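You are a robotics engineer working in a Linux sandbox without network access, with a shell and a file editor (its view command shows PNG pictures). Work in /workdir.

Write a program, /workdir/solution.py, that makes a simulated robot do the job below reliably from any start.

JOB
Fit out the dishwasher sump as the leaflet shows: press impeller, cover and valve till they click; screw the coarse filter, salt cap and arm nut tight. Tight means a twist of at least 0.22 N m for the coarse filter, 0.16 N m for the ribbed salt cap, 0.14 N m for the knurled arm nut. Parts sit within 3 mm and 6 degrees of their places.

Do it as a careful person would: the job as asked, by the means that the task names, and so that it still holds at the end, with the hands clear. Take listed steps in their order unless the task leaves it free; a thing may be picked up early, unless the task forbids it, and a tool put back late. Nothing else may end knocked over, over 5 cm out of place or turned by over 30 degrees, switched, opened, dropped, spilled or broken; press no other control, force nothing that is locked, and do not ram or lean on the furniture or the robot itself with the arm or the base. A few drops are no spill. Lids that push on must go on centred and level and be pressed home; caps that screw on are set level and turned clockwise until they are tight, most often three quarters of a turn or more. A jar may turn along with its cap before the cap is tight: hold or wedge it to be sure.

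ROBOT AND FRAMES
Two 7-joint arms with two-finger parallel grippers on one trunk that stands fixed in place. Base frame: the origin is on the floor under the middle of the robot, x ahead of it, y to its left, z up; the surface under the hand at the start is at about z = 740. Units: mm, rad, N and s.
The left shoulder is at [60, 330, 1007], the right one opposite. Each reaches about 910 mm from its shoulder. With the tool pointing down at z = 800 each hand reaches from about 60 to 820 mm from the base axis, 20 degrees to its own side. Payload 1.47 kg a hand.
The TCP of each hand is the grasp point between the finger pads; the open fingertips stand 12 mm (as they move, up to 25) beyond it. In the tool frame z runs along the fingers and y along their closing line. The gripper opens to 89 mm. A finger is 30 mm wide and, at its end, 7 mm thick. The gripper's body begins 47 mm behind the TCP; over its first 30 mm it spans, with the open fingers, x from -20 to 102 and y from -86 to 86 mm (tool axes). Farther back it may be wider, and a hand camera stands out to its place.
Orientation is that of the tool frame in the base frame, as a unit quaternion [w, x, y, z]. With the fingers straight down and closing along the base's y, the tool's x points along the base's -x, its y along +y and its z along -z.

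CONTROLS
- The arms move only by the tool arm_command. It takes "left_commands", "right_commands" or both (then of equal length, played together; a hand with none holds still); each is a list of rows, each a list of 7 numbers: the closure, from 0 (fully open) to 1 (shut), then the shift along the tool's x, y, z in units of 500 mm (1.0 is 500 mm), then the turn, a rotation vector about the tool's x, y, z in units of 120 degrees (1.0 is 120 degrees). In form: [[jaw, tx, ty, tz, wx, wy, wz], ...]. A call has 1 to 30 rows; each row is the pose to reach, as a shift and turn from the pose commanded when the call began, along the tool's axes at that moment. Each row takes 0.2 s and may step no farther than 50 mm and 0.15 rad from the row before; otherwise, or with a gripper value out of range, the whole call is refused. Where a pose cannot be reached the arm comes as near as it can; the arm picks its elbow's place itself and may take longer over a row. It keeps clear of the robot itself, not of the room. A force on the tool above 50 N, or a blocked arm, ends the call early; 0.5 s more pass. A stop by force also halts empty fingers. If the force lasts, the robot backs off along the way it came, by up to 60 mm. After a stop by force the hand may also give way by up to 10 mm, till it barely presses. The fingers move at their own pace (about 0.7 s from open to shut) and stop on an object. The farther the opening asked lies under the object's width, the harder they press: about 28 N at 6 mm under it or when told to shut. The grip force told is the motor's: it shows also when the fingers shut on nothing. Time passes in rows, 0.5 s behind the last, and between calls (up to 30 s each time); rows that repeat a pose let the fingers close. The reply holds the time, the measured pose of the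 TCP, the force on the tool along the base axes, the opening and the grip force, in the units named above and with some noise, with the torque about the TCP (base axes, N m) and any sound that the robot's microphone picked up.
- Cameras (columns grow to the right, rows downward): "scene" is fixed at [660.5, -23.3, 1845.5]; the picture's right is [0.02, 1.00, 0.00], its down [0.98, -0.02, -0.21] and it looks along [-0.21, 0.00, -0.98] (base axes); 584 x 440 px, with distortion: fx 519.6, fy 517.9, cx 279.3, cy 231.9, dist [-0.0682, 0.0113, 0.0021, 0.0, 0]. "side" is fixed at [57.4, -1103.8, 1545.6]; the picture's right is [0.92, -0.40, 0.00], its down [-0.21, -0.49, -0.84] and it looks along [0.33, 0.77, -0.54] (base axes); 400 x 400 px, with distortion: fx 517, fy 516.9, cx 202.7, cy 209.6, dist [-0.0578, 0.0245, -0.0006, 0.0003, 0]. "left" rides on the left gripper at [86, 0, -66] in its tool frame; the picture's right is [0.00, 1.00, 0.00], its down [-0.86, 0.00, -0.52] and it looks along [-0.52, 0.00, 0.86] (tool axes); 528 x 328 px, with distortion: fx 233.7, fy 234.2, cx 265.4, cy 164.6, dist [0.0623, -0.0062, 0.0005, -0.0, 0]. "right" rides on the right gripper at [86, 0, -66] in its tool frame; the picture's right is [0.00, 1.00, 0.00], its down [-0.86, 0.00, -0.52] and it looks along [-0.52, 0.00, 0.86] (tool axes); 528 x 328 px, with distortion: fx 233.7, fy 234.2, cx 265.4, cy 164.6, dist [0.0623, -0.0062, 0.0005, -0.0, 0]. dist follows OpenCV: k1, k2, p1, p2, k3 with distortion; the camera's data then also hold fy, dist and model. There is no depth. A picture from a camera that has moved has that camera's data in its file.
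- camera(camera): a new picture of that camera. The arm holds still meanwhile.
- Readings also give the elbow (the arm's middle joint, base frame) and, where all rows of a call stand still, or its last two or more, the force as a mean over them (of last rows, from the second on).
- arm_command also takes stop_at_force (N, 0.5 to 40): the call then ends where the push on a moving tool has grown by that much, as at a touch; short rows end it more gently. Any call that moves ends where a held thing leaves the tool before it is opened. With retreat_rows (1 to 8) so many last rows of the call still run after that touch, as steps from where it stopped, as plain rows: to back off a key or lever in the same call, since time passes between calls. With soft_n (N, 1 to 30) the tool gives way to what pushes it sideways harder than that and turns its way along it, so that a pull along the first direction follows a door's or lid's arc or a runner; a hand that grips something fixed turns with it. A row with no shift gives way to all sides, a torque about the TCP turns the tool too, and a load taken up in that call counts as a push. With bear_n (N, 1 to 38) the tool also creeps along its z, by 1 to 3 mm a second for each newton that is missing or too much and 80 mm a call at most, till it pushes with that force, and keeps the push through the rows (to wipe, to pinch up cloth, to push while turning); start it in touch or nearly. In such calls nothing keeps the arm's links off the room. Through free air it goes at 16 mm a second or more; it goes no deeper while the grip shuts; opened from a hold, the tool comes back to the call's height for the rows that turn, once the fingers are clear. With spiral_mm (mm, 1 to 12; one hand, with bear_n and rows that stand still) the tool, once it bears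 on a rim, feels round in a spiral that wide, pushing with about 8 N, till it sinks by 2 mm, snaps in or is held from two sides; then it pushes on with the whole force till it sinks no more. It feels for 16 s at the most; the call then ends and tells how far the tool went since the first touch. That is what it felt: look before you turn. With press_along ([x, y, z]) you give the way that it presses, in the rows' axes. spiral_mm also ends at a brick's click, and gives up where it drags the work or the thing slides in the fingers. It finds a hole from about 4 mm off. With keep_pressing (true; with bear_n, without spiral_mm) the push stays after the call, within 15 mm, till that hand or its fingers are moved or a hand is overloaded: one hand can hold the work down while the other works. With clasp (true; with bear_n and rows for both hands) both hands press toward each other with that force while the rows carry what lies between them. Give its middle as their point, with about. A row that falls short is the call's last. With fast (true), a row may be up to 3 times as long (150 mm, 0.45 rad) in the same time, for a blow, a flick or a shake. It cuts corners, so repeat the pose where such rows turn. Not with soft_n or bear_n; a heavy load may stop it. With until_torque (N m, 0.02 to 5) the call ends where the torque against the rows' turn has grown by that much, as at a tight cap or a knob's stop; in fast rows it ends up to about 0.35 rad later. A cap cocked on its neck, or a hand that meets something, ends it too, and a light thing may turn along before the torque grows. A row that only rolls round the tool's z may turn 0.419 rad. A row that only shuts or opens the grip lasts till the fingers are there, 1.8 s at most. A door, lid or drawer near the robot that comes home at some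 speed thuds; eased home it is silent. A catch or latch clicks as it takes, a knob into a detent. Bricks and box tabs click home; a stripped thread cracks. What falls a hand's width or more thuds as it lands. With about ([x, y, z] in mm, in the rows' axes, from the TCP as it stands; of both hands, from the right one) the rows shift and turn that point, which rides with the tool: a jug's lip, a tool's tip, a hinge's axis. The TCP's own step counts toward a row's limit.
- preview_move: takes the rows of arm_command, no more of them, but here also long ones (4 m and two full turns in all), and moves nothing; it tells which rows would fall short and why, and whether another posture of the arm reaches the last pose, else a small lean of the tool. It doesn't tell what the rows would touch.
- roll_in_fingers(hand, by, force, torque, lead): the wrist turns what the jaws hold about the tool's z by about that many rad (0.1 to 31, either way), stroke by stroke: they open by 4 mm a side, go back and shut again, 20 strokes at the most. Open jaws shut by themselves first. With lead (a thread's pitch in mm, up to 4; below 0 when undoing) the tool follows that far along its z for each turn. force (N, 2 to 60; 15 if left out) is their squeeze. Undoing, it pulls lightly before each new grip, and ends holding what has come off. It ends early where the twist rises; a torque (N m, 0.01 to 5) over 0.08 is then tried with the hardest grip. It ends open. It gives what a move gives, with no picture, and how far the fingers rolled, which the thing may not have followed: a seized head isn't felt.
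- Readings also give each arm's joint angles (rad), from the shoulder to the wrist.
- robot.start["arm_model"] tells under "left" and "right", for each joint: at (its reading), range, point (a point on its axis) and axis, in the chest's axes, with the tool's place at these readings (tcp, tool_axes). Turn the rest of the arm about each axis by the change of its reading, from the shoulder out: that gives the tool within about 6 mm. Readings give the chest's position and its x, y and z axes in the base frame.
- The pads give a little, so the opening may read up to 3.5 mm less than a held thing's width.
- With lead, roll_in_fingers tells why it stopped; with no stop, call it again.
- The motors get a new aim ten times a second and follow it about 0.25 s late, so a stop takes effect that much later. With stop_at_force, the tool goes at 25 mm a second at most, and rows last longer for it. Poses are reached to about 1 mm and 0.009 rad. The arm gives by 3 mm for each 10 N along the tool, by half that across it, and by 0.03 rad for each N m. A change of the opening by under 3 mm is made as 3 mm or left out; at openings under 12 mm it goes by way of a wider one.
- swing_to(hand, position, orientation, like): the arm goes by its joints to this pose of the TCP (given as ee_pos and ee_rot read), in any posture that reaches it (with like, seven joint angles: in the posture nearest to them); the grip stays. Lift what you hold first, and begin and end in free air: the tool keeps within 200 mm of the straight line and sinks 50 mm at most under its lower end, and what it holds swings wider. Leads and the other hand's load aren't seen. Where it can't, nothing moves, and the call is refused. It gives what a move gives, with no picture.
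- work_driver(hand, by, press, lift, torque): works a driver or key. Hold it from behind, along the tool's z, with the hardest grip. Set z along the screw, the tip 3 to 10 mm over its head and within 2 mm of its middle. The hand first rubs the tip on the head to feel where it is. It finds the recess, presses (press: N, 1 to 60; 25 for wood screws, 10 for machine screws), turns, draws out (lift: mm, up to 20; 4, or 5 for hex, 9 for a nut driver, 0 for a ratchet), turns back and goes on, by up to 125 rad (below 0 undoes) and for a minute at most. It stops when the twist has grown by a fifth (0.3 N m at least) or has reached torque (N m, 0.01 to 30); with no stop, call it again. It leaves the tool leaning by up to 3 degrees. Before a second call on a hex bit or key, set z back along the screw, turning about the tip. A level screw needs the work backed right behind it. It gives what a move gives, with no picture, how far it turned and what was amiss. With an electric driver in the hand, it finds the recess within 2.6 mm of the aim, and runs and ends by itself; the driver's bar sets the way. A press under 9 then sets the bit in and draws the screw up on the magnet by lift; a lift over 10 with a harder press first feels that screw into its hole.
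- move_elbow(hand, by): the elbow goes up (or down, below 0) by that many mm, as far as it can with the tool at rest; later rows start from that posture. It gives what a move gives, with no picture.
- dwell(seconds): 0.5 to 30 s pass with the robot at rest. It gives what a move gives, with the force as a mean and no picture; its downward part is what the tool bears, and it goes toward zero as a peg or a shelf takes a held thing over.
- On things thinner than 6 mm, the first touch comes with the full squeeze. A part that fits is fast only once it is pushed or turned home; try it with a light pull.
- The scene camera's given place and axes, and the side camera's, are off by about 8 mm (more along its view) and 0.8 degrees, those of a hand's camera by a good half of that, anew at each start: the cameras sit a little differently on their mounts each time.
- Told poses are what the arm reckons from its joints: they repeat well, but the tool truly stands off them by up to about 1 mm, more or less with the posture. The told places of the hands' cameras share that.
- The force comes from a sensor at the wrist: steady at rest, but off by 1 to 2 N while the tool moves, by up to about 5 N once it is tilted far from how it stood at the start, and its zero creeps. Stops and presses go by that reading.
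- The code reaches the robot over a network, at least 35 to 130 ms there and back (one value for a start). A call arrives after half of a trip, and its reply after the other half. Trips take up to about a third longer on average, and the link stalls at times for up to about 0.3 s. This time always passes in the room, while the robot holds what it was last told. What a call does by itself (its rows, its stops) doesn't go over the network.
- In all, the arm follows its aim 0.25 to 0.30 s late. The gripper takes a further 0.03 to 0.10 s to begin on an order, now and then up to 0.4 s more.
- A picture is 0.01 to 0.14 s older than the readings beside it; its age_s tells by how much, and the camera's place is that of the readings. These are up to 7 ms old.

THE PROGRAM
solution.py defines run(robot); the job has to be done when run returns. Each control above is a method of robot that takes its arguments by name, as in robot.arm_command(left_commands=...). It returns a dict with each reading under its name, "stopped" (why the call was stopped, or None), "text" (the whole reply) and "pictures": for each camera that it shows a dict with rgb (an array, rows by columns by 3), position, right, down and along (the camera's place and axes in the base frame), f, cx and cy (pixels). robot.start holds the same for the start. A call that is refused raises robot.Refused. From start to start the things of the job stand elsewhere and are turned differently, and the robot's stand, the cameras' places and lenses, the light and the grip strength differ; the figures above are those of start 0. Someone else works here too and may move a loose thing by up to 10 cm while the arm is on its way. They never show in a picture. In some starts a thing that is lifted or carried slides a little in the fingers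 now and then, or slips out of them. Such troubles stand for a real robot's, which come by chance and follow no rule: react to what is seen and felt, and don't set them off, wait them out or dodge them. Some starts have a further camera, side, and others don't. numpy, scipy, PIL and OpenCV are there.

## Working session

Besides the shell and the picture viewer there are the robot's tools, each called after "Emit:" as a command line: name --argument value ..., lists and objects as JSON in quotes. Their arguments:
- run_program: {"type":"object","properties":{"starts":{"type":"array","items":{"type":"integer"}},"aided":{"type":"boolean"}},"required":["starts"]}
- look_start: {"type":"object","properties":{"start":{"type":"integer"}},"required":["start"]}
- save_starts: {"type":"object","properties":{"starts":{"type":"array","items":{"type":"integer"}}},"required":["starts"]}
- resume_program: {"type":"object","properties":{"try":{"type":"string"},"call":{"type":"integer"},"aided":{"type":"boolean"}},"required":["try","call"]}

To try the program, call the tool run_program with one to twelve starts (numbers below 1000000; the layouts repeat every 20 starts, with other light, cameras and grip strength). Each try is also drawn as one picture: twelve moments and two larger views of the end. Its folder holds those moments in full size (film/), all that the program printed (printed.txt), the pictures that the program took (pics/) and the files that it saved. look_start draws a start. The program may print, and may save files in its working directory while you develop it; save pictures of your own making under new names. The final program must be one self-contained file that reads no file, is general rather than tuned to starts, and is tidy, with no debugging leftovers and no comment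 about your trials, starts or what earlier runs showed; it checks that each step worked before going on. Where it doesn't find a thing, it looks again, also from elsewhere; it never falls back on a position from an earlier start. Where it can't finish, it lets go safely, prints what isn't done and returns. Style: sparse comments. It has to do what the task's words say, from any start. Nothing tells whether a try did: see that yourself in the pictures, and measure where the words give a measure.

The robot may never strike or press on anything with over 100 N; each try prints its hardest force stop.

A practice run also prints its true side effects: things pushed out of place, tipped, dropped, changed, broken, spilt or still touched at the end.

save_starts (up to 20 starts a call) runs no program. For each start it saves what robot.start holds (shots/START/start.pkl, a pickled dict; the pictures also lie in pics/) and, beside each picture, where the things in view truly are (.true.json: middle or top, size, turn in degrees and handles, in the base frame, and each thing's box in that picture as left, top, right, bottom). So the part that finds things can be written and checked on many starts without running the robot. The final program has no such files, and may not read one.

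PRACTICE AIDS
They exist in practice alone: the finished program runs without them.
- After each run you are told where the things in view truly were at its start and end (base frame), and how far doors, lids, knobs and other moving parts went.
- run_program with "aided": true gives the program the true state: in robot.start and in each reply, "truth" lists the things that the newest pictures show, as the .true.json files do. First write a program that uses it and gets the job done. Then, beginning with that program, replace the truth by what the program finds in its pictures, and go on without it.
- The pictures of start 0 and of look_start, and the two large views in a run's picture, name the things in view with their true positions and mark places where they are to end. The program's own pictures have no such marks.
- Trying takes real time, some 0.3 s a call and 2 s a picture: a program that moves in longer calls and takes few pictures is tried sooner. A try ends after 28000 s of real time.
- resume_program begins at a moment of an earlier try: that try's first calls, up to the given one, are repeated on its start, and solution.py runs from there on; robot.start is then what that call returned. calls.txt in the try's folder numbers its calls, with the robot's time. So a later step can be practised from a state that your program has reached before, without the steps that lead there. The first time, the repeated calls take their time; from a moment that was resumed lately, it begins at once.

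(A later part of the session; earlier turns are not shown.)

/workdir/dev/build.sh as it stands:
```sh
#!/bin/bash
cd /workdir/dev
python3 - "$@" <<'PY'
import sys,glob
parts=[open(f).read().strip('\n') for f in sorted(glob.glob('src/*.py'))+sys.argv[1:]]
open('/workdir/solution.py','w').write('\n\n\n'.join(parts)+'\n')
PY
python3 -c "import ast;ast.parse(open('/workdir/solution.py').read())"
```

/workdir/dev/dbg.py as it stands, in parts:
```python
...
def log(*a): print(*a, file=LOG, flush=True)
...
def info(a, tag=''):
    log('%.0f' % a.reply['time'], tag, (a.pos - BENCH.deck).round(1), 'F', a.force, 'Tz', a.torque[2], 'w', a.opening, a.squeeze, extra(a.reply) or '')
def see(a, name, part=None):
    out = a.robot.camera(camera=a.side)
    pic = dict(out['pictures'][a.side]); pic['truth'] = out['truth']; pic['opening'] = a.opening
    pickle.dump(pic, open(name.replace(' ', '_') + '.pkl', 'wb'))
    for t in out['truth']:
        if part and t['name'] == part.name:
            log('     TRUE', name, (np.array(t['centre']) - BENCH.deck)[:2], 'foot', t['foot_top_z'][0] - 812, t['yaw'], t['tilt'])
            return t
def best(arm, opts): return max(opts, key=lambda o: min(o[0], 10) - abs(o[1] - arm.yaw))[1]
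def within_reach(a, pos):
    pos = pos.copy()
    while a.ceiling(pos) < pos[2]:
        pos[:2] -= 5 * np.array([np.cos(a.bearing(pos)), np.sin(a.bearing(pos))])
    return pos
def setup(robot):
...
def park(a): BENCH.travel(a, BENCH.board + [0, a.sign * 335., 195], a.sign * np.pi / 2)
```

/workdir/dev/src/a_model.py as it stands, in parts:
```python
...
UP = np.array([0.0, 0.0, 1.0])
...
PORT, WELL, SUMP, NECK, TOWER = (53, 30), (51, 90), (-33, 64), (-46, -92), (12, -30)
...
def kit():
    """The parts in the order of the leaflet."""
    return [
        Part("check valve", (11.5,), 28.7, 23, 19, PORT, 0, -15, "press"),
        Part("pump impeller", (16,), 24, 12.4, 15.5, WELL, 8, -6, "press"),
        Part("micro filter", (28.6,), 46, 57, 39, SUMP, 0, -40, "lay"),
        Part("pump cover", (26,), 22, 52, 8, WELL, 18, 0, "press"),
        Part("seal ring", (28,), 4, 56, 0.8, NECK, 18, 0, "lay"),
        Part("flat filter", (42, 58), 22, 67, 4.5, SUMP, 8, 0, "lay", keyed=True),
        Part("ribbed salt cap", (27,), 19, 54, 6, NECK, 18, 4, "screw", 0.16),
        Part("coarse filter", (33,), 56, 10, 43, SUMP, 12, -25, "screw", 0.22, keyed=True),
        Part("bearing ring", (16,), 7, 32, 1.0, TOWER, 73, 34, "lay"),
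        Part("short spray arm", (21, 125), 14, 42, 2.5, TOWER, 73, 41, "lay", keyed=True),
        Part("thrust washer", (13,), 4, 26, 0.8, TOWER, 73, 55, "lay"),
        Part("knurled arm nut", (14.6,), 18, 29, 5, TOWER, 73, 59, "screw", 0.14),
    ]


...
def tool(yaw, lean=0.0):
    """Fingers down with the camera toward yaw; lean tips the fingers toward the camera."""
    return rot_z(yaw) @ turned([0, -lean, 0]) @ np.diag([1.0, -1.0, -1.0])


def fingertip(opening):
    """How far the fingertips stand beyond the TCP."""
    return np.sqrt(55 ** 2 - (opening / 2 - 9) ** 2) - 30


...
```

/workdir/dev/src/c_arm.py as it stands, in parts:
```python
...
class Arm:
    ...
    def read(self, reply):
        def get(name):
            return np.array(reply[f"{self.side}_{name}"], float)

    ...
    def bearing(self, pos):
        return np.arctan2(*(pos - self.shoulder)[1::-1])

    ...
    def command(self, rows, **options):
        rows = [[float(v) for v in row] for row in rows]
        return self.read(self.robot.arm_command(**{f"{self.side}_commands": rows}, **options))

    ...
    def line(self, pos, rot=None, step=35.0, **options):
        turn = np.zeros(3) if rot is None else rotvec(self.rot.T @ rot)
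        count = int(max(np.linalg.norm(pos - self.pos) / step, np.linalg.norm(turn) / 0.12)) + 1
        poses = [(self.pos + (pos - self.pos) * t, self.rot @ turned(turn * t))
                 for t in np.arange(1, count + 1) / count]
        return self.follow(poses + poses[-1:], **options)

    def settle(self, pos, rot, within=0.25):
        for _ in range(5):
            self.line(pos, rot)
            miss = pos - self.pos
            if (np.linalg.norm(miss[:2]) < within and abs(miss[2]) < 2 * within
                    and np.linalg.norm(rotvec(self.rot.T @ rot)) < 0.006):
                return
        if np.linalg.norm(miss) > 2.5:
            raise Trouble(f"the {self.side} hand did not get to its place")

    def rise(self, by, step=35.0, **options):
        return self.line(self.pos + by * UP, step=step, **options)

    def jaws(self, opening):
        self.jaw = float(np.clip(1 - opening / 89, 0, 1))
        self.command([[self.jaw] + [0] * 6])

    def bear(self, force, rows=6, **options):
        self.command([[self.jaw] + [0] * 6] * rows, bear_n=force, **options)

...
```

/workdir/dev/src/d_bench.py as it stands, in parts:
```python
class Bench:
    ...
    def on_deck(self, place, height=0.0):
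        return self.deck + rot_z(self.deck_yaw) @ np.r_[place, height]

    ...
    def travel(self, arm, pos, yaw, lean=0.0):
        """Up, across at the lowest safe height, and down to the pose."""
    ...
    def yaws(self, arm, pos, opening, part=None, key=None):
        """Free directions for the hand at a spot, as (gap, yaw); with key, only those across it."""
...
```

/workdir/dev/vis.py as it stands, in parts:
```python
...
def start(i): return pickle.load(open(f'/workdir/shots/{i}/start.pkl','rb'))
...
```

Emit:
run_program --starts '[0,2,3,4,5,9]' --aided true

```text
start 0: the program ran to its end; ended at 81 s after 52 calls; force stops 0; side effects: none; picture: runs/008_start0/film.png
truly, at the start (base frame, mm): micro filter middle [463.0, 135.0, 785.0], turned -90.0 degrees; flat filter middle [598.0, 180.0, 781.0], turned -90.0 degrees; seal ring middle [453.0, -265.0, 764.0], turned -90.0 degrees; bearing ring middle [538.0, -265.0, 765.0], turned -90.0 degrees; short spray arm middle [538.0, -440.0, 769.0], turned 0.0 degrees; thrust washer middle [538.0, -345.0, 764.0], turned -90.0 degrees; pump impeller middle [628.0, 305.0, 774.0], turned -90.0 degrees; pump cover middle [543.0, 305.0, 773.0], turned -90.0 degrees; check valve middle [463.0, 305.0, 776.0], turned -90.0 degrees; coarse filter middle [463.0, 225.0, 790.0], turned -90.0 degrees; ribbed salt cap middle [453.0, -355.0, 771.0], turned -90.0 degrees; knurled arm nut middle [613.0, -305.0, 771.0], turned -90.0 degrees; sump housing middle [538.0, -76.0, 823.0], turned -90.0 degrees; sump kit board middle [538.0, -65.0, 755.0], turned -90.0 degrees; sump leaflet middle [817.0, -27.0, 873.0], turned -92.0 degrees
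truly, at the end (base frame, mm): micro filter middle [463.0, 135.0, 785.0], turned -90.0 degrees; flat filter middle [598.0, 180.0, 781.0], turned -90.0 degrees; seal ring middle [453.0, -265.0, 764.0], turned -90.0 degrees; bearing ring middle [538.0, -265.0, 765.0], turned -90.0 degrees; short spray arm middle [538.0, -440.0, 769.0], turned 0.0 degrees; thrust washer middle [538.0, -345.0, 764.0], turned -90.0 degrees; pump impeller middle [628.0, 305.0, 774.0], turned -90.0 degrees; pump cover middle [543.0, 305.0, 773.0], turned -90.0 degrees; check valve middle [463.0, 305.0, 776.0], turned -90.0 degrees; coarse filter middle [463.0, 225.0, 790.0], turned -90.0 degrees; ribbed salt cap middle [453.0, -355.0, 771.0], turned -90.0 degrees; knurled arm nut middle [613.0, -305.0, 771.0], turned -90.0 degrees; sump housing middle [538.0, -76.0, 823.0], turned -90.0 degrees; sump kit board middle [538.0, -65.0, 755.0], turned -90.0 degrees; sump leaflet middle [817.0, -27.0, 873.0], turned -92.0 degrees

start 2: the program ran to its end; ended at 79 s after 51 calls; force stops 0; side effects: none; picture: runs/008_start2/film.png
truly, at the start (base frame, mm): micro filter middle [563.0, 185.0, 785.0], turned -90.0 degrees; flat filter middle [698.0, 230.0, 781.0], turned -90.0 degrees; seal ring middle [553.0, -215.0, 764.0], turned -90.0 degrees; bearing ring middle [638.0, -215.0, 765.0], turned -90.0 degrees; short spray arm middle [638.0, -390.0, 769.0], turned 0.0 degrees; thrust washer middle [638.0, -295.0, 764.0], turned -90.0 degrees; pump impeller middle [728.0, 355.0, 774.0], turned -90.0 degrees; pump cover middle [643.0, 355.0, 773.0], turned -90.0 degrees; check valve middle [563.0, 355.0, 776.0], turned -90.0 degrees; coarse filter middle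 [563.0, 275.0, 790.0], turned -90.0 degrees; ribbed salt cap middle [553.0, -305.0, 771.0], turned -90.0 degrees; knurled arm nut middle [713.0, -255.0, 771.0], turned -90.0 degrees; sump housing middle [638.0, -26.0, 823.0], turned -90.0 degrees; sump kit board middle [638.0, -15.0, 755.0], turned -90.0 degrees
truly, at the end (base frame, mm): micro filter middle [563.0, 185.0, 785.0], turned -90.0 degrees; flat filter middle [698.0, 230.0, 781.0], turned -90.0 degrees; seal ring middle [553.0, -215.0, 764.0], turned -90.0 degrees; bearing ring middle [638.0, -215.0, 765.0], turned -90.0 degrees; short spray arm middle [638.0, -390.0, 769.0], turned 0.0 degrees; thrust washer middle [638.0, -295.0, 764.0], turned -90.0 degrees; pump impeller middle [728.0, 355.0, 774.0], turned -90.0 degrees; pump cover middle [643.0, 355.0, 773.0], turned -90.0 degrees; check valve middle [563.0, 355.0, 776.0], turned -90.0 degrees; coarse filter middle [563.0, 275.0, 790.0], turned -90.0 degrees; ribbed salt cap middle [553.0, -305.0, 771.0], turned -90.0 degrees; knurled arm nut middle [713.0, -255.0, 771.0], turned -90.0 degrees; sump housing middle [638.0, -26.0, 823.0], turned -90.0 degrees; sump kit board middle [638.0, -15.0, 755.0], turned -90.0 degrees

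start 3: the program ran to its end; ended at 82 s after 51 calls; force stops 0; side effects: none; picture: runs/008_start3/film.png
truly, at the start (base frame, mm): micro filter middle [563.0, 135.0, 785.0], turned -90.0 degrees; flat filter middle [698.0, 180.0, 781.0], turned -90.0 degrees; seal ring middle [553.0, -265.0, 764.0], turned -90.0 degrees; bearing ring middle [638.0, -265.0, 765.0], turned -90.0 degrees; short spray arm middle [638.0, -440.0, 769.0], turned 0.0 degrees; thrust washer middle [638.0, -345.0, 764.0], turned -90.0 degrees; pump impeller middle [728.0, 305.0, 774.0], turned -90.0 degrees; pump cover middle [643.0, 305.0, 773.0], turned -90.0 degrees; check valve middle [563.0, 305.0, 776.0], turned -90.0 degrees; coarse filter middle [563.0, 225.0, 790.0], turned -90.0 degrees; ribbed salt cap middle [553.0, -355.0, 771.0], turned -90.0 degrees; knurled arm nut middle [713.0, -305.0, 771.0], turned -90.0 degrees; sump housing middle [638.0, -76.0, 823.0], turned -90.0 degrees; sump kit board middle [638.0, -65.0, 755.0], turned -90.0 degrees
truly, at the end (base frame, mm): micro filter middle [563.0, 135.0, 785.0], turned -90.0 degrees; flat filter middle [698.0, 180.0, 781.0], turned -90.0 degrees; seal ring middle [553.0, -265.0, 764.0], turned -90.0 degrees; bearing ring middle [638.0, -265.0, 765.0], turned -90.0 degrees; short spray arm middle [638.0, -440.0, 769.0], turned 0.0 degrees; thrust washer middle [638.0, -345.0, 764.0], turned -90.0 degrees; pump impeller middle [728.0, 305.0, 774.0], turned -90.0 degrees; pump cover middle [643.0, 305.0, 773.0], turned -90.0 degrees; check valve middle [563.0, 305.0, 776.0], turned -90.0 degrees; coarse filter middle [563.0, 225.0, 790.0], turned -90.0 degrees; ribbed salt cap middle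 [553.0, -355.0, 771.0], turned -90.0 degrees; knurled arm nut middle [713.0, -305.0, 771.0], turned -90.0 degrees; sump housing middle [638.0, -76.0, 823.0], turned -90.0 degrees; sump kit board middle [638.0, -65.0, 755.0], turned -90.0 degrees; sump leaflet middle [993.0, 26.0, 873.0], turned -89.0 degrees

start 4: the program ran to its end; ended at 84 s after 51 calls; force stops 0; side effects: none; picture: runs/008_start4/film.png
truly, at the start (base frame, mm): micro filter middle [563.0, 85.0, 785.0], turned -90.0 degrees; flat filter middle [698.0, 130.0, 781.0], turned -90.0 degrees; seal ring middle [553.0, -315.0, 764.0], turned -90.0 degrees; bearing ring middle [638.0, -315.0, 765.0], turned -90.0 degrees; short spray arm middle [638.0, -490.0, 769.0], turned 0.0 degrees; thrust washer middle [638.0, -395.0, 764.0], turned -90.0 degrees; pump impeller middle [728.0, 255.0, 774.0], turned -90.0 degrees; pump cover middle [643.0, 255.0, 773.0], turned -90.0 degrees; check valve middle [563.0, 255.0, 776.0], turned -90.0 degrees; coarse filter middle [563.0, 175.0, 790.0], turned -90.0 degrees; ribbed salt cap middle [553.0, -405.0, 771.0], turned -90.0 degrees; knurled arm nut middle [713.0, -355.0, 771.0], turned -90.0 degrees; sump housing middle [638.0, -126.0, 823.0], turned -90.0 degrees
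truly, at the end (base frame, mm): micro filter middle [563.0, 85.0, 785.0], turned -90.0 degrees; flat filter middle [698.0, 130.0, 781.0], turned -90.0 degrees; seal ring middle [553.0, -315.0, 764.0], turned -90.0 degrees; bearing ring middle [638.0, -315.0, 765.0], turned -90.0 degrees; short spray arm middle [638.0, -490.0, 769.0], turned 0.0 degrees; thrust washer middle [638.0, -395.0, 764.0], turned -90.0 degrees; pump impeller middle [728.0, 255.0, 774.0], turned -90.0 degrees; pump cover middle [643.0, 255.0, 773.0], turned -90.0 degrees; check valve middle [563.0, 255.0, 776.0], turned -90.0 degrees; coarse filter middle [563.0, 175.0, 790.0], turned -90.0 degrees; ribbed salt cap middle [553.0, -405.0, 771.0], turned -90.0 degrees; knurled arm nut middle [713.0, -355.0, 771.0], turned -90.0 degrees; sump housing middle [638.0, -126.0, 823.0], turned -90.0 degrees; sump kit board middle [638.0, -115.0, 755.0], turned -90.0 degrees; sump leaflet middle [916.0, -35.0, 873.0], turned -92.0 degrees

start 5: the program ran to its end; ended at 83 s after 52 calls; force stops 0; side effects: none; picture: runs/008_start5/film.png
truly, at the start (base frame, mm): micro filter middle [463.0, 85.0, 785.0], turned -90.0 degrees; flat filter middle [598.0, 130.0, 781.0], turned -90.0 degrees; seal ring middle [453.0, -315.0, 764.0], turned -90.0 degrees; bearing ring middle [538.0, -315.0, 765.0], turned -90.0 degrees; short spray arm middle [538.0, -490.0, 769.0], turned 0.0 degrees; thrust washer middle [538.0, -395.0, 764.0], turned -90.0 degrees; pump impeller middle [628.0, 255.0, 774.0], turned -90.0 degrees; pump cover middle [543.0, 255.0, 773.0], turned -90.0 degrees; check valve middle [463.0, 255.0, 776.0], turned -90.0 degrees; coarse filter middle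 [463.0, 175.0, 790.0], turned -90.0 degrees; ribbed salt cap middle [453.0, -405.0, 771.0], turned -90.0 degrees; knurled arm nut middle [613.0, -355.0, 771.0], turned -90.0 degrees; sump housing middle [538.0, -126.0, 823.0], turned -90.0 degrees; sump kit board middle [538.0, -115.0, 755.0], turned -90.0 degrees
truly, at the end (base frame, mm): micro filter middle [463.0, 85.0, 785.0], turned -90.0 degrees; flat filter middle [598.0, 130.0, 781.0], turned -90.0 degrees; seal ring middle [453.0, -315.0, 764.0], turned -90.0 degrees; bearing ring middle [538.0, -315.0, 765.0], turned -90.0 degrees; short spray arm middle [538.0, -490.0, 769.0], turned 0.0 degrees; thrust washer middle [538.0, -395.0, 764.0], turned -90.0 degrees; pump impeller middle [628.0, 255.0, 774.0], turned -90.0 degrees; pump cover middle [543.0, 255.0, 773.0], turned -90.0 degrees; check valve middle [463.0, 255.0, 776.0], turned -90.0 degrees; coarse filter middle [463.0, 175.0, 790.0], turned -90.0 degrees; ribbed salt cap middle [453.0, -405.0, 771.0], turned -90.0 degrees; knurled arm nut middle [613.0, -355.0, 771.0], turned -90.0 degrees; sump housing middle [538.0, -126.0, 823.0], turned -90.0 degrees; sump kit board middle [538.0, -115.0, 755.0], turned -90.0 degrees; sump leaflet middle [864.0, -22.0, 873.0], turned -75.0 degrees

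start 9: the program ran to its end; ended at 78 s after 52 calls; force stops 0; side effects: none; picture: runs/008_start9/film.png
truly, at the start (base frame, mm): micro filter middle [413.0, 185.0, 785.0], turned -90.0 degrees; flat filter middle [548.0, 230.0, 781.0], turned -90.0 degrees; seal ring middle [403.0, -215.0, 764.0], turned -90.0 degrees; bearing ring middle [488.0, -215.0, 765.0], turned -90.0 degrees; short spray arm middle [488.0, -390.0, 769.0], turned 0.0 degrees; thrust washer middle [488.0, -295.0, 764.0], turned -90.0 degrees; pump impeller middle [578.0, 355.0, 774.0], turned -90.0 degrees; pump cover middle [493.0, 355.0, 773.0], turned -90.0 degrees; check valve middle [413.0, 355.0, 776.0], turned -90.0 degrees; coarse filter middle [413.0, 275.0, 790.0], turned -90.0 degrees; ribbed salt cap middle [403.0, -305.0, 771.0], turned -90.0 degrees; knurled arm nut middle [563.0, -255.0, 771.0], turned -90.0 degrees; sump housing middle [488.0, -26.0, 823.0], turned -90.0 degrees; sump kit board middle [488.0, -15.0, 755.0], turned -90.0 degrees
truly, at the end (base frame, mm): micro filter middle [413.0, 185.0, 785.0], turned -90.0 degrees; flat filter middle [548.0, 230.0, 781.0], turned -90.0 degrees; seal ring middle [403.0, -215.0, 764.0], turned -90.0 degrees; bearing ring middle [488.0, -215.0, 765.0], turned -90.0 degrees; short spray arm middle [488.0, -390.0, 769.0], turned 0.0 degrees; thrust washer middle [488.0, -295.0, 764.0], turned -90.0 degrees; pump impeller middle [578.0, 355.0, 774.0], turned -90.0 degrees; pump cover middle [493.0, 355.0, 773.0], turned -90.0 degrees; check valve middle [413.0, 355.0, 776.0], turned -90.0 degrees; coarse filter middle [469.0, 261.0, 790.0], turned -92.0 degrees; ribbed salt cap middle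 [403.0, -305.0, 771.0], turned -90.0 degrees; knurled arm nut middle [563.0, -255.0, 771.0], turned -90.0 degrees; sump housing middle [488.0, -26.0, 823.0], turned -90.0 degrees; sump kit board middle [488.0, -15.0, 755.0], turned -90.0 degrees; sump leaflet middle [818.0, -87.0, 873.0], turned -87.0 degrees
```

```bash
ls /workdir/runs
```

```text
002_start4
003_start0
004_start14
005_start14
006_start14
007_start14
008_start0
008_start2
008_start3
008_start4
008_start5
008_start9
```

```bash
cd /workdir/dev
python3 - <<'EOF'
import re
s=open('src/a_model.py').read()
s=s.replace('SUMP, 0, -40, "lay"','SUMP, 0, -34, "lay"').replace('4.5, SUMP, 8, 0','4.5, SUMP, 12, 0').replace('SUMP, 12, -25, "screw"','SUMP, 12, -23, "screw"')
open('src/a_model.py','w').write(s)
s=open('src/c_arm.py').read()
s=s.replace('within=0.25):\n        for _ in range(5):','within=0.5):\n        for _ in range(4):')
open('src/c_arm.py','w').write(s)
EOF
cat > e6.py <<'EOF'
def run(robot):
    L, R, parts, b = setup(robot)
    V = {394.5: 0, 404.1: 1, 392.6: 2, 425.6: 3, 399.4: 4, 414.3: 5}[round(robot.start['left_ee_pos'][0], 1)]
    park(L)
    for a in (R, L):
        for k, (h, turn) in enumerate(((150, -1), (115, 1))):
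            pos = within_reach(a, b.deck + h * UP)
            b.travel(a, pos, a.bearing(pos) + turn * a.sign * np.pi / 2); see(a, f'{a.side}_h{k}')
        park(a); see(a, f'{a.side}_kit')
    last = L
    for p in parts:
        a = L if p.foot[1] > b.deck[1] else R
        if a is not last: park(last)
        last = a
        log('==', p.name)
        wide = p.width + 14
        gp = p.foot + (p.grip + fingertip(p.width)) * UP
        yaw = best(a, b.yaws(a, gp, wide, p, p.yaw if p.keyed else None))
        a.jaw = 1 - wide / 89
        b.travel(a, p.foot + (p.height + 70) * UP, yaw)
        t = see(a, p.name + '_look', p)
        p.foot[:2] = gp[:2] = t['centre'][:2]; p.yaw = np.radians(t['yaw'] + 90)
        yaw = best(a, b.yaws(a, gp, wide, p, p.yaw if p.keyed else None))
        b.travel(a, np.r_[gp[:2], p.foot[2] + p.height + 30], yaw)
        a.line(gp, tool(yaw), step=15); a.settle(gp, tool(yaw))
        if p.name == 'seal ring':
            for w in range(53, (52, 50, 47, 44, 50, 47)[V] - 1, -3 if V else -1):
                a.jaws(w); info(a, 'squeeze %d' % w)
            see(a, 'seal_squeezed', p)
        else:
            a.jaws(0)
        info(a, 'grip'); a.load = p
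        depth = p.grip + fingertip(p.width)
        seat = b.on_deck(p.place, p.seat + depth)
        yaw = best(a, b.yaws(a, seat, p.width + 8, p, b.deck_yaw if p.keyed and p.fit != 'screw' else None))
        if p.name == 'coarse filter': yaw = a.bearing(seat) + 2.4
        entry = b.on_deck(p.place, p.entry + depth)
        try:
            b.travel(a, entry + 22 * UP, yaw)
        except Trouble as e:
            info(a, 'TROUBLE %s' % e); see(a, p.name + '_trouble', p); a.load = None; continue
        info(a, 'hover'); t = see(a, p.name + '_hover', p)
        if V >= 4: entry = entry + [1.6, 1.6, 0]
        a.settle(entry + 2 * UP, tool(yaw))
        def foot(): return 'foot %.1f' % (a.pos[2] - depth - 812)
        a.bear(6, int((p.entry - p.seat) / 2.5) + 6); info(a, 'bear ' + foot())
        goal = {'ribbed salt cap': 11, 'coarse filter': -21.5, 'knurled arm nut': 67}.get(p.name, p.seat)
        if a.pos[2] - depth - 812 > goal + 2.5 and a.force[2] < 3:
            a.bear(6, 8); info(a, 'bear ' + foot())
        if a.pos[2] - depth - 812 > goal + 2.5:
            see(a, p.name + '_stuck', p)
            a.bear(8, 3, spiral_mm=4); info(a, 'spiral ' + foot())
        if p.name == 'coarse filter':
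            a.command([[a.jaw, 0, 0, 0, 0, 0, v / 2.0944] for v in np.linspace(.15, 4.5, 30)], bear_n=5, until_torque=p.torque * 1.5)
            info(a, 'turn %.2f ' % a.yaw + foot())
        elif p.fit == 'screw':
            for k in range(3):
                a.read(robot.roll_in_fingers(hand=a.side, by=31, force=25, torque=p.torque * 1.5, lead=3 if 'cap' in p.name else 1.5))
                info(a, 'roll ' + foot()); see(a, p.name + '_roll%d' % k, p)
                if a.reply['stopped']: break
            a.jaws(0); info(a, 'regrip')
            a.command([[a.jaw, 0, 0, 0, 0, 0, v / 2.0944] for v in np.linspace(.05, .5, 10)], until_torque=p.torque * 1.5)
            info(a, 'check turn from %.2f to %.2f ' % (yaw, a.yaw) + foot())
        a.bear(1, 3); a.jaws(p.width + 10); info(a, 'open'); a.load = None
        if p.fit == 'press':
            top = b.on_deck(p.place, p.seat + p.height)
            a.line(top + 29 * UP, step=15); a.jaws(0); a.heard = ''
            a.settle(top + (fingertip(0) + 2) * UP, tool(yaw), 1)
            for f in (5, 15, 22, 30, 38):
                a.bear(f, 5); info(a, 'press top %.1f' % (a.pos[2] - fingertip(0) - 812))
                if a.heard: break
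            a.jaw = 1 - 60 / 89 if False else a.jaw
        a.rise(p.height - p.grip + 45); t = see(a, p.name + '_after', p)
        p.foot = b.on_deck(p.place, p.seat); p.yaw = b.deck_yaw
    park(R); see(R, 'final')
EOF
./build.sh dbg.py e6.py
```

```text
(no output)
```

Emit:
run_program --starts '[1,7,11,13,18,19]' --aided true

```text
start 1: the program ran to its end; ended at 602 s after 288 calls; force stops 0; side effects: none; picture: runs/009_start1/film.png
truly, at the start (base frame, mm): micro filter middle [513.0, 185.0, 785.0], turned -90.0 degrees; flat filter middle [648.0, 230.0, 781.0], turned -90.0 degrees; seal ring middle [503.0, -215.0, 764.0], turned -90.0 degrees; bearing ring middle [588.0, -215.0, 765.0], turned -90.0 degrees; short spray arm middle [588.0, -390.0, 769.0], turned 0.0 degrees; thrust washer middle [588.0, -295.0, 764.0], turned -90.0 degrees; pump impeller middle [678.0, 355.0, 774.0], turned -90.0 degrees; pump cover middle [593.0, 355.0, 773.0], turned -90.0 degrees; check valve middle [513.0, 355.0, 776.0], turned -90.0 degrees; coarse filter middle [513.0, 275.0, 790.0], turned -90.0 degrees; ribbed salt cap middle [503.0, -305.0, 771.0], turned -90.0 degrees; knurled arm nut middle [663.0, -255.0, 771.0], turned -90.0 degrees; sump housing middle [588.0, -26.0, 823.0], turned -90.0 degrees; sump kit board middle [588.0, -15.0, 755.0], turned -90.0 degrees
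truly, at the end (base frame, mm): micro filter middle [555.0, 48.0, 801.0], turned -87.0 degrees; flat filter middle [555.0, 49.0, 823.0], turned -91.0 degrees; seal ring middle [502.0, -214.0, 764.0], turned -90.0 degrees; bearing ring middle [600.0, -44.0, 849.0], turned -89.0 degrees; short spray arm middle [600.0, -45.0, 860.0], turned 90.0 degrees; thrust washer middle [600.0, -45.0, 869.0], turned -96.0 degrees; pump impeller middle [639.0, 75.0, 817.0], turned -87.0 degrees; pump cover middle [639.0, 75.0, 823.0], turned -176.0 degrees; check valve middle [641.0, 15.0, 811.0], turned -92.0 degrees; coarse filter middle [555.0, 49.0, 817.0], turned 113.0 degrees; ribbed salt cap middle [542.0, -107.0, 826.0], turned -77.0 degrees; knurled arm nut middle [600.0, -45.0, 881.0], turned -83.0 degrees; sump housing middle [588.0, -26.0, 823.0], turned -90.0 degrees; sump kit board middle [588.0, -15.0, 755.0], turned -90.0 degrees

start 7: the program ran to its end; ended at 641 s after 299 calls; force stops 0; side effects: none; picture: runs/009_start7/film.png
truly, at the start (base frame, mm): micro filter middle [513.0, 185.0, 785.0], turned -90.0 degrees; flat filter middle [648.0, 230.0, 781.0], turned -90.0 degrees; seal ring middle [503.0, -215.0, 764.0], turned -90.0 degrees; bearing ring middle [588.0, -215.0, 765.0], turned -90.0 degrees; short spray arm middle [588.0, -390.0, 769.0], turned 0.0 degrees; thrust washer middle [588.0, -295.0, 764.0], turned -90.0 degrees; pump impeller middle [678.0, 355.0, 774.0], turned -90.0 degrees; pump cover middle [593.0, 355.0, 773.0], turned -90.0 degrees; check valve middle [513.0, 355.0, 776.0], turned -90.0 degrees; coarse filter middle [513.0, 275.0, 790.0], turned -90.0 degrees; ribbed salt cap middle [503.0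, -305.0, 771.0], turned -90.0 degrees; knurled arm nut middle [663.0, -255.0, 771.0], turned -90.0 degrees; sump housing middle [588.0, -26.0, 823.0], turned -90.0 degrees; sump kit board middle [588.0, -15.0, 755.0], turned -90.0 degrees
truly, at the end (base frame, mm): micro filter middle [554.0, 49.0, 801.0], turned -86.0 degrees; flat filter middle [553.0, 50.0, 823.0], turned -90.0 degrees; seal ring middle [504.0, -215.0, 764.0], turned -90.0 degrees; bearing ring middle [598.0, -44.0, 849.0], turned -82.0 degrees; short spray arm middle [599.0, -45.0, 860.0], turned 89.0 degrees; thrust washer middle [598.0, -45.0, 869.0], turned -97.0 degrees; pump impeller middle [638.0, 75.0, 817.0], turned -86.0 degrees; pump cover middle [638.0, 75.0, 823.0], turned -177.0 degrees; check valve middle [640.0, 15.0, 811.0], turned -92.0 degrees; coarse filter middle [554.0, 49.0, 817.0], turned 113.0 degrees; ribbed salt cap middle [540.0, -107.0, 826.0], turned -77.0 degrees; knurled arm nut middle [599.0, -45.0, 881.0], turned -80.0 degrees; sump housing middle [587.0, -26.0, 823.0], turned -90.0 degrees; sump kit board middle [588.0, -15.0, 755.0], turned -90.0 degrees

start 11: the program ran to its end; ended at 579 s after 285 calls; force stops 0; side effects: none; picture: runs/009_start11/film.png
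truly, at the start (base frame, mm): micro filter middle [463.0, 185.0, 785.0], turned -90.0 degrees; flat filter middle [598.0, 230.0, 781.0], turned -90.0 degrees; seal ring middle [453.0, -215.0, 764.0], turned -90.0 degrees; bearing ring middle [538.0, -215.0, 765.0], turned -90.0 degrees; short spray arm middle [538.0, -390.0, 769.0], turned 0.0 degrees; thrust washer middle [538.0, -295.0, 764.0], turned -90.0 degrees; pump impeller middle [628.0, 355.0, 774.0], turned -90.0 degrees; pump cover middle [543.0, 355.0, 773.0], turned -90.0 degrees; check valve middle [463.0, 355.0, 776.0], turned -90.0 degrees; coarse filter middle [463.0, 275.0, 790.0], turned -90.0 degrees; ribbed salt cap middle [453.0, -305.0, 771.0], turned -90.0 degrees; knurled arm nut middle [613.0, -255.0, 771.0], turned -90.0 degrees; sump housing middle [538.0, -26.0, 823.0], turned -90.0 degrees; sump kit board middle [538.0, -15.0, 755.0], turned -90.0 degrees
truly, at the end (base frame, mm): micro filter middle [506.0, 50.0, 801.0], turned -88.0 degrees; flat filter middle [506.0, 50.0, 823.0], turned -90.0 degrees; seal ring middle [454.0, -215.0, 764.0], turned -90.0 degrees; bearing ring middle [550.0, -45.0, 849.0], turned -89.0 degrees; short spray arm middle [549.0, -45.0, 860.0], turned 90.0 degrees; thrust washer middle [549.0, -45.0, 869.0], turned -94.0 degrees; pump impeller middle [589.0, 75.0, 817.0], turned -89.0 degrees; pump cover middle [589.0, 75.0, 823.0], turned -179.0 degrees; check valve middle [591.0, 15.0, 811.0], turned -95.0 degrees; coarse filter middle [505.0, 49.0, 819.0], turned -62.0 degrees; ribbed salt cap middle [492.0, -107.0, 826.0], turned -91.0 degrees; knurled arm nut middle [550.0, -45.0, 881.0], turned -98.0 degrees; sump housing middle [538.0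, -26.0, 823.0], turned -90.0 degrees; sump kit board middle [538.0, -15.0, 755.0], turned -90.0 degrees; sump leaflet middle [843.0, -89.0, 873.0], turned -87.0 degrees

start 13: the program ran to its end; ended at 608 s after 278 calls; force stops 0; side effects: none; picture: runs/009_start13/film.png
truly, at the start (base frame, mm): micro filter middle [463.0, 185.0, 785.0], turned -90.0 degrees; flat filter middle [598.0, 230.0, 781.0], turned -90.0 degrees; seal ring middle [453.0, -215.0, 764.0], turned -90.0 degrees; bearing ring middle [538.0, -215.0, 765.0], turned -90.0 degrees; short spray arm middle [538.0, -390.0, 769.0], turned 0.0 degrees; thrust washer middle [538.0, -295.0, 764.0], turned -90.0 degrees; pump impeller middle [628.0, 355.0, 774.0], turned -90.0 degrees; pump cover middle [543.0, 355.0, 773.0], turned -90.0 degrees; check valve middle [463.0, 355.0, 776.0], turned -90.0 degrees; coarse filter middle [463.0, 275.0, 790.0], turned -90.0 degrees; ribbed salt cap middle [453.0, -305.0, 771.0], turned -90.0 degrees; knurled arm nut middle [613.0, -255.0, 771.0], turned -90.0 degrees; sump housing middle [538.0, -26.0, 823.0], turned -90.0 degrees; sump kit board middle [538.0, -15.0, 755.0], turned -90.0 degrees
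truly, at the end (base frame, mm): micro filter middle [505.0, 49.0, 801.0], turned -89.0 degrees; flat filter middle [504.0, 49.0, 823.0], turned -90.0 degrees; seal ring middle [454.0, -214.0, 764.0], turned -91.0 degrees; bearing ring middle [550.0, -45.0, 849.0], turned -88.0 degrees; short spray arm middle [550.0, -44.0, 860.0], turned 90.0 degrees; thrust washer middle [550.0, -45.0, 869.0], turned -94.0 degrees; pump impeller middle [589.0, 75.0, 817.0], turned -89.0 degrees; pump cover middle [589.0, 75.0, 823.0], turned -179.0 degrees; check valve middle [591.0, 15.0, 811.0], turned -96.0 degrees; coarse filter middle [505.0, 49.0, 817.0], turned 111.0 degrees; ribbed salt cap middle [491.0, -107.0, 826.0], turned -91.0 degrees; knurled arm nut middle [549.0, -45.0, 881.0], turned -82.0 degrees; sump housing middle [537.0, -26.0, 823.0], turned -90.0 degrees; sump kit board middle [538.0, -15.0, 755.0], turned -90.0 degrees; sump leaflet middle [851.0, -121.0, 873.0], turned -94.0 degrees

start 18: the program ran to its end; ended at 703 s after 313 calls; force stops 1, the hardest at 50 N; side effects: none; picture: runs/009_start18/film.png
truly, at the start (base frame, mm): micro filter middle [413.0, 235.0, 785.0], turned -90.0 degrees; flat filter middle [548.0, 280.0, 781.0], turned -90.0 degrees; seal ring middle [403.0, -165.0, 764.0], turned -90.0 degrees; bearing ring middle [488.0, -165.0, 765.0], turned -90.0 degrees; short spray arm middle [488.0, -340.0, 769.0], turned 0.0 degrees; thrust washer middle [488.0, -245.0, 764.0], turned -90.0 degrees; pump impeller middle [578.0, 405.0, 774.0], turned -90.0 degrees; pump cover middle [493.0, 405.0, 773.0], turned -90.0 degrees; check valve middle [413.0, 405.0, 776.0], turned -90.0 degrees; coarse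 filter middle [413.0, 325.0, 790.0], turned -90.0 degrees; ribbed salt cap middle [403.0, -255.0, 771.0], turned -90.0 degrees; knurled arm nut middle [563.0, -205.0, 771.0], turned -90.0 degrees; sump housing middle [488.0, 24.0, 823.0], turned -90.0 degrees; sump kit board middle [488.0, 35.0, 755.0], turned -90.0 degrees; sump leaflet middle [845.0, 21.0, 873.0], turned -98.0 degrees
truly, at the end (base frame, mm): micro filter middle [456.0, 100.0, 801.0], turned -92.0 degrees; flat filter middle [455.0, 99.0, 823.0], turned -91.0 degrees; seal ring middle [404.0, -165.0, 764.0], turned -89.0 degrees; bearing ring middle [498.0, 5.0, 849.0], turned -90.0 degrees; short spray arm middle [498.0, 5.0, 860.0], turned 90.0 degrees; thrust washer middle [498.0, 5.0, 869.0], turned -93.0 degrees; pump impeller middle [539.0, 124.0, 817.0], turned -94.0 degrees; pump cover middle [539.0, 124.0, 823.0], turned -154.0 degrees; check valve middle [540.0, 64.0, 811.0], turned -84.0 degrees; coarse filter middle [455.0, 99.0, 817.0], turned 30.0 degrees; ribbed salt cap middle [440.0, -57.0, 826.0], turned -97.0 degrees; knurled arm nut middle [499.0, 5.0, 881.0], turned -92.0 degrees; sump housing middle [487.0, 24.0, 823.0], turned -91.0 degrees; sump kit board middle [488.0, 35.0, 755.0], turned -90.0 degrees

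start 19: the program ran to its end; ended at 672 s after 297 calls; force stops 0; side effects: none; picture: runs/009_start19/film.png
truly, at the start (base frame, mm): micro filter middle [413.0, 235.0, 785.0], turned -90.0 degrees; flat filter middle [548.0, 280.0, 781.0], turned -90.0 degrees; seal ring middle [403.0, -165.0, 764.0], turned -90.0 degrees; bearing ring middle [488.0, -165.0, 765.0], turned -90.0 degrees; short spray arm middle [488.0, -340.0, 769.0], turned 0.0 degrees; thrust washer middle [488.0, -245.0, 764.0], turned -90.0 degrees; pump impeller middle [578.0, 405.0, 774.0], turned -90.0 degrees; pump cover middle [493.0, 405.0, 773.0], turned -90.0 degrees; check valve middle [413.0, 405.0, 776.0], turned -90.0 degrees; coarse filter middle [413.0, 325.0, 790.0], turned -90.0 degrees; ribbed salt cap middle [403.0, -255.0, 771.0], turned -90.0 degrees; knurled arm nut middle [563.0, -205.0, 771.0], turned -90.0 degrees; sump housing middle [488.0, 24.0, 823.0], turned -90.0 degrees; sump kit board middle [488.0, 35.0, 755.0], turned -90.0 degrees
truly, at the end (base frame, mm): micro filter middle [455.0, 100.0, 801.0], turned -90.0 degrees; flat filter middle [456.0, 99.0, 823.0], turned -91.0 degrees; seal ring middle [405.0, -165.0, 764.0], turned -89.0 degrees; bearing ring middle [499.0, 6.0, 849.0], turned -91.0 degrees; short spray arm middle [499.0, 6.0, 860.0], turned -92.0 degrees; thrust washer middle [499.0, 5.0, 869.0], turned -94.0 degrees; pump impeller middle [540.0, 125.0, 817.0], turned -99.0 degrees; pump cover middle [540.0, 125.0, 823.0], turned -154.0 degrees; check valve middle [541.0, 65.0, 811.0], turned -84.0 degrees; coarse filter middle [455.0, 100.0, 817.0], turned 115.0 degrees; ribbed salt cap middle [440.0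, -56.0, 826.0], turned -92.0 degrees; knurled arm nut middle [499.0, 5.0, 881.0], turned -93.0 degrees; sump housing middle [487.0, 24.0, 823.0], turned -91.0 degrees; sump kit board middle [488.0, 35.0, 755.0], turned -90.0 degrees
```

```bash
cd /workdir/runs; grep -v "TRUE.*look\|grip \[\| hover \[\|open \[" 009_start1/log.txt | cut -c1-330
```

```text
== check valve
     TRUE check valve_hover [54. 30.] foot 22.0 -91.0 0
64 bear foot -14.2 [53.1 29.7 29.7] F [-3.   1.8  6.3] Tz 0.0 w 22.4 28.3 
71 press top 13.5 [54.1 29.2 37.8] F [-1.2  1.1  5.7] Tz -0.01 w 0.0 22.5 
73 press top 12.4 [54.  29.5 36.7] F [-5.3  3.6 15.1] Tz -0.02 w 0.0 21.7 ['heard: snap']
     TRUE check valve_after [53. 30.] foot -16.0 -92.0 0
== pump impeller
     TRUE pump impeller_hover [51. 90.] foot 30.0 -87.0 1
94 bear foot 3.4 [51.3 90.  43.8] F [-1.9  2.   6.5] Tz 0.0 w 12.1 27.7 
     TRUE pump impeller_stuck [52. 90.] foot 4.0 -86.0 1
97 spiral foot -6.5 [50.3 89.8 33.9] F [0.1 0.2 2.1] Tz 0.0 w 12.1 27.6 ['the left tool went since the first touch: [-0.9, -0.1, -9.9]', 'stopped in row 3 (left hand): it sank and bears again, or is held from two sides; the commanded pose is now the measured one']
104 press top 17.6 [51.2 90.1 41.9] F [-1.3  1.4  4.9] Tz 0.0 w 0.0 22.0 
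106 press top 17.4 [51.5 90.1 41.7] F [-6.5  3.6 14.9] Tz 0.01 w 0.0 21.9 
107 press top 16.3 [51.7 90.2 40.6] F [-8.6  3.8 21.5] Tz 0.02 w 0.0 22.0 ['heard: snap']
     TRUE pump impeller_after [51. 90.] foot -7.0 -87.0 0
== micro filter
     TRUE micro filter_hover [-34.  64.] foot 21.0 -87.0 0
127 bear foot -33.1 [-31.8  63.6  27.3] F [-1.2  0.9  7.4] Tz 0.04 w 56.4 27.8 
     TRUE micro filter_after [-33.  65.] foot -34.0 -87.0 0
== pump cover
     TRUE pump cover_hover [53. 89.] foot 42.0 -176.0 1
154 bear foot 7.4 [51.4 90.4 37.7] F [-1.4  0.9  6.1] Tz 0.02 w 51.2 27.6 
     TRUE pump cover_stuck [53. 90.] foot 8.0 -176.0 0
158 spiral foot 1.0 [48.8 90.5 31.3] F [-0.1  0.1  1.8] Tz 0.0 w 51.2 27.9 ['the left tool went since the first touch: [-2.4, 0.4, -6.4]', 'stopped in row 3 (left hand): it sank and bears again, or is held from two sides; the commanded pose is now the measured one']
166 press top 22.4 [51.8 89.2 46.7] F [-1.4  0.8  5.6] Tz 0.0 w 0.0 21.9 
167 press top 21.9 [52.  89.  46.2] F [-5.3  2.2 15.1] Tz 0.0 w 0.0 21.9 
169 press top 20.9 [51.8 89.6 45.2] F [-9.1  4.2 21.4] Tz -0.02 w 0.0 22.0 ['heard: snap']
     TRUE pump cover_after [51. 90.] foot 0.0 -176.0 0
== seal ring
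184 squeeze 53 [ -85.1 -200.9  -27.6] F [0.6 0.3 0.1] Tz 0.01 w 53.2 0.7 
185 squeeze 52 [ -85.1 -201.   -27.5] F [0.3 0.  0.1] Tz 0.0 w 52.4 0.7 
     TRUE seal_squeezed [ -85. -200.] foot -50.0 -90.0 0
     TRUE seal ring_hover [ -86. -199.] foot -50.0 -90.0 0
196 bear foot 0.4 [-45.3 -91.8  22.8] F [ 0.1 -0.2  5. ] Tz -0.01 w 52.4 0.1 
     TRUE seal ring_after [ -86. -199.] foot -50.0 -90.0 0
== flat filter
     TRUE flat filter_hover [-33.  64.] foot 32.0 -90.0 0
220 bear foot 0.6 [-32.7  63.4  24.3] F [-0.8  0.7  6. ] Tz -0.09 w 66.8 27.8 
     TRUE flat filter_after [-33.  64.] foot 0.0 -90.0 0
== ribbed salt cap
     TRUE ribbed salt cap_hover [-46. -91.] foot 40.0 -83.0 0
244 bear foot 10.5 [-46.  -91.9  38.5] F [-2.3 -1.1  4.5] Tz 0.03 w 54.1 27.6 
303 roll foot 4.9 [-45.9 -90.8  32.9] F [ 0.3  0.  -0.1] Tz 0.01 w 67.7 0.1 ['fingers rolled: 12.374', 'strokes: 7', 'stopped: the twist at the wrist rose to the torque asked for']
     TRUE ribbed salt cap_roll0 [-46. -92.] foot 5.0 -75.0 0
306 check turn from -1.40 to -0.42 foot 5.0 [-45.9 -90.8  33. ] F [ 0.3  0.1 -0.2] Tz -0.23 w 54.1 28.0 ['stopped in row 3 (right hand): the torque grew by the amount asked; the commanded pose is now the measured one']
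     TRUE ribbed salt cap_after [-46. -92.] foot 5.0 -77.0 0
== coarse filter
     TRUE coarse filter_hover [-32.  63.] foot 34.0 -72.0 1
329 bear foot -22.0 [-33.1  64.1  45.9] F [-2.5  1.9  5.6] Tz -0.02 w 10.0 27.6 
334 turn -1.16 foot -23.8 [-33.4  65.   44.1] F [0.2 0.4 0.6] Tz -0.34 w 10.0 27.7 ['stopped in row 22 (left hand): the torque grew by the amount asked; the commanded pose is now the measured one']
     TRUE coarse filter_after [-33.  64.] foot -23.0 113.0 0
== bearing ring
     TRUE bearing ring_hover [ 12. -29.] foot 94.0 -89.0 1
364 bear foot 34.2 [ 12.2 -30.1  59.8] F [-1.7 -2.1  6. ] Tz 0.03 w 32.0 28.3 
     TRUE bearing ring_after [ 12. -29.] foot 34.0 -89.0 0
== short spray arm
     TRUE short spray arm_hover [ 12. -31.] foot 94.0 90.0 0
392 bear foot 41.5 [ 12.5 -29.3  67.7] F [-0.9 -0.9  5.4] Tz 0.02 w 42.0 28.1 
     TRUE short spray arm_after [ 12. -30.] foot 41.0 90.0 0
== thrust washer
     TRUE thrust washer_hover [ 12. -29.] foot 94.0 -96.0 0
415 bear foot 55.6 [ 12.7 -30.   81.3] F [-0.4 -0.1  5.3] Tz 0.02 w 26.0 28.5 
     TRUE thrust washer_after [ 12. -30.] foot 55.0 -96.0 0
== knurled arm nut
     TRUE knurled arm nut_hover [ 11. -30.] foot 93.0 -85.0 0
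438 bear foot 67.3 [ 12.1 -30.   97. ] F [-2.2 -2.1  6.1] Tz 0.01 w 29.6 28.0 
503 roll foot 63.5 [ 12.1 -29.2  93.2] F [ 0.8 -0.1 -0.3] Tz 0.0 w 44.9 0.0 ['fingers rolled: 19.722', 'strokes: 7']
     TRUE knurled arm nut_roll0 [ 12. -30.] foot 64.0 -136.0 0
567 roll foot 60.0 [ 11.9 -29.4  89.7] F [ 0.9 -0.5 -0.3] Tz 0.01 w 44.9 0.0 ['fingers rolled: 15.708', 'strokes: 6']
     TRUE knurled arm nut_roll1 [ 12. -30.] foot 61.0 44.0 0
592 roll foot 59.9 [ 11.6 -28.9  89.6] F [ 1.  -0.4 -0.3] Tz 0.01 w 44.9 0.0 ['fingers rolled: 1.92', 'strokes: 3', 'stopped: the twist at the wrist rose to the torque asked for']
     TRUE knurled arm nut_roll2 [ 12. -30.] foot 60.0 -84.0 0
594 check turn from 1.53 to -0.64 foot 60.1 [ 11.6 -28.4  89.8] F [ 0.8  0.1 -0.4] Tz -0.17 w 29.6 27.9 ['stopped in row 2 (right hand): the torque grew by the amount asked; the commanded pose is now the measured one']
     TRUE knurled arm nut_after [ 12. -30.] foot 60.0 -83.0 0
```

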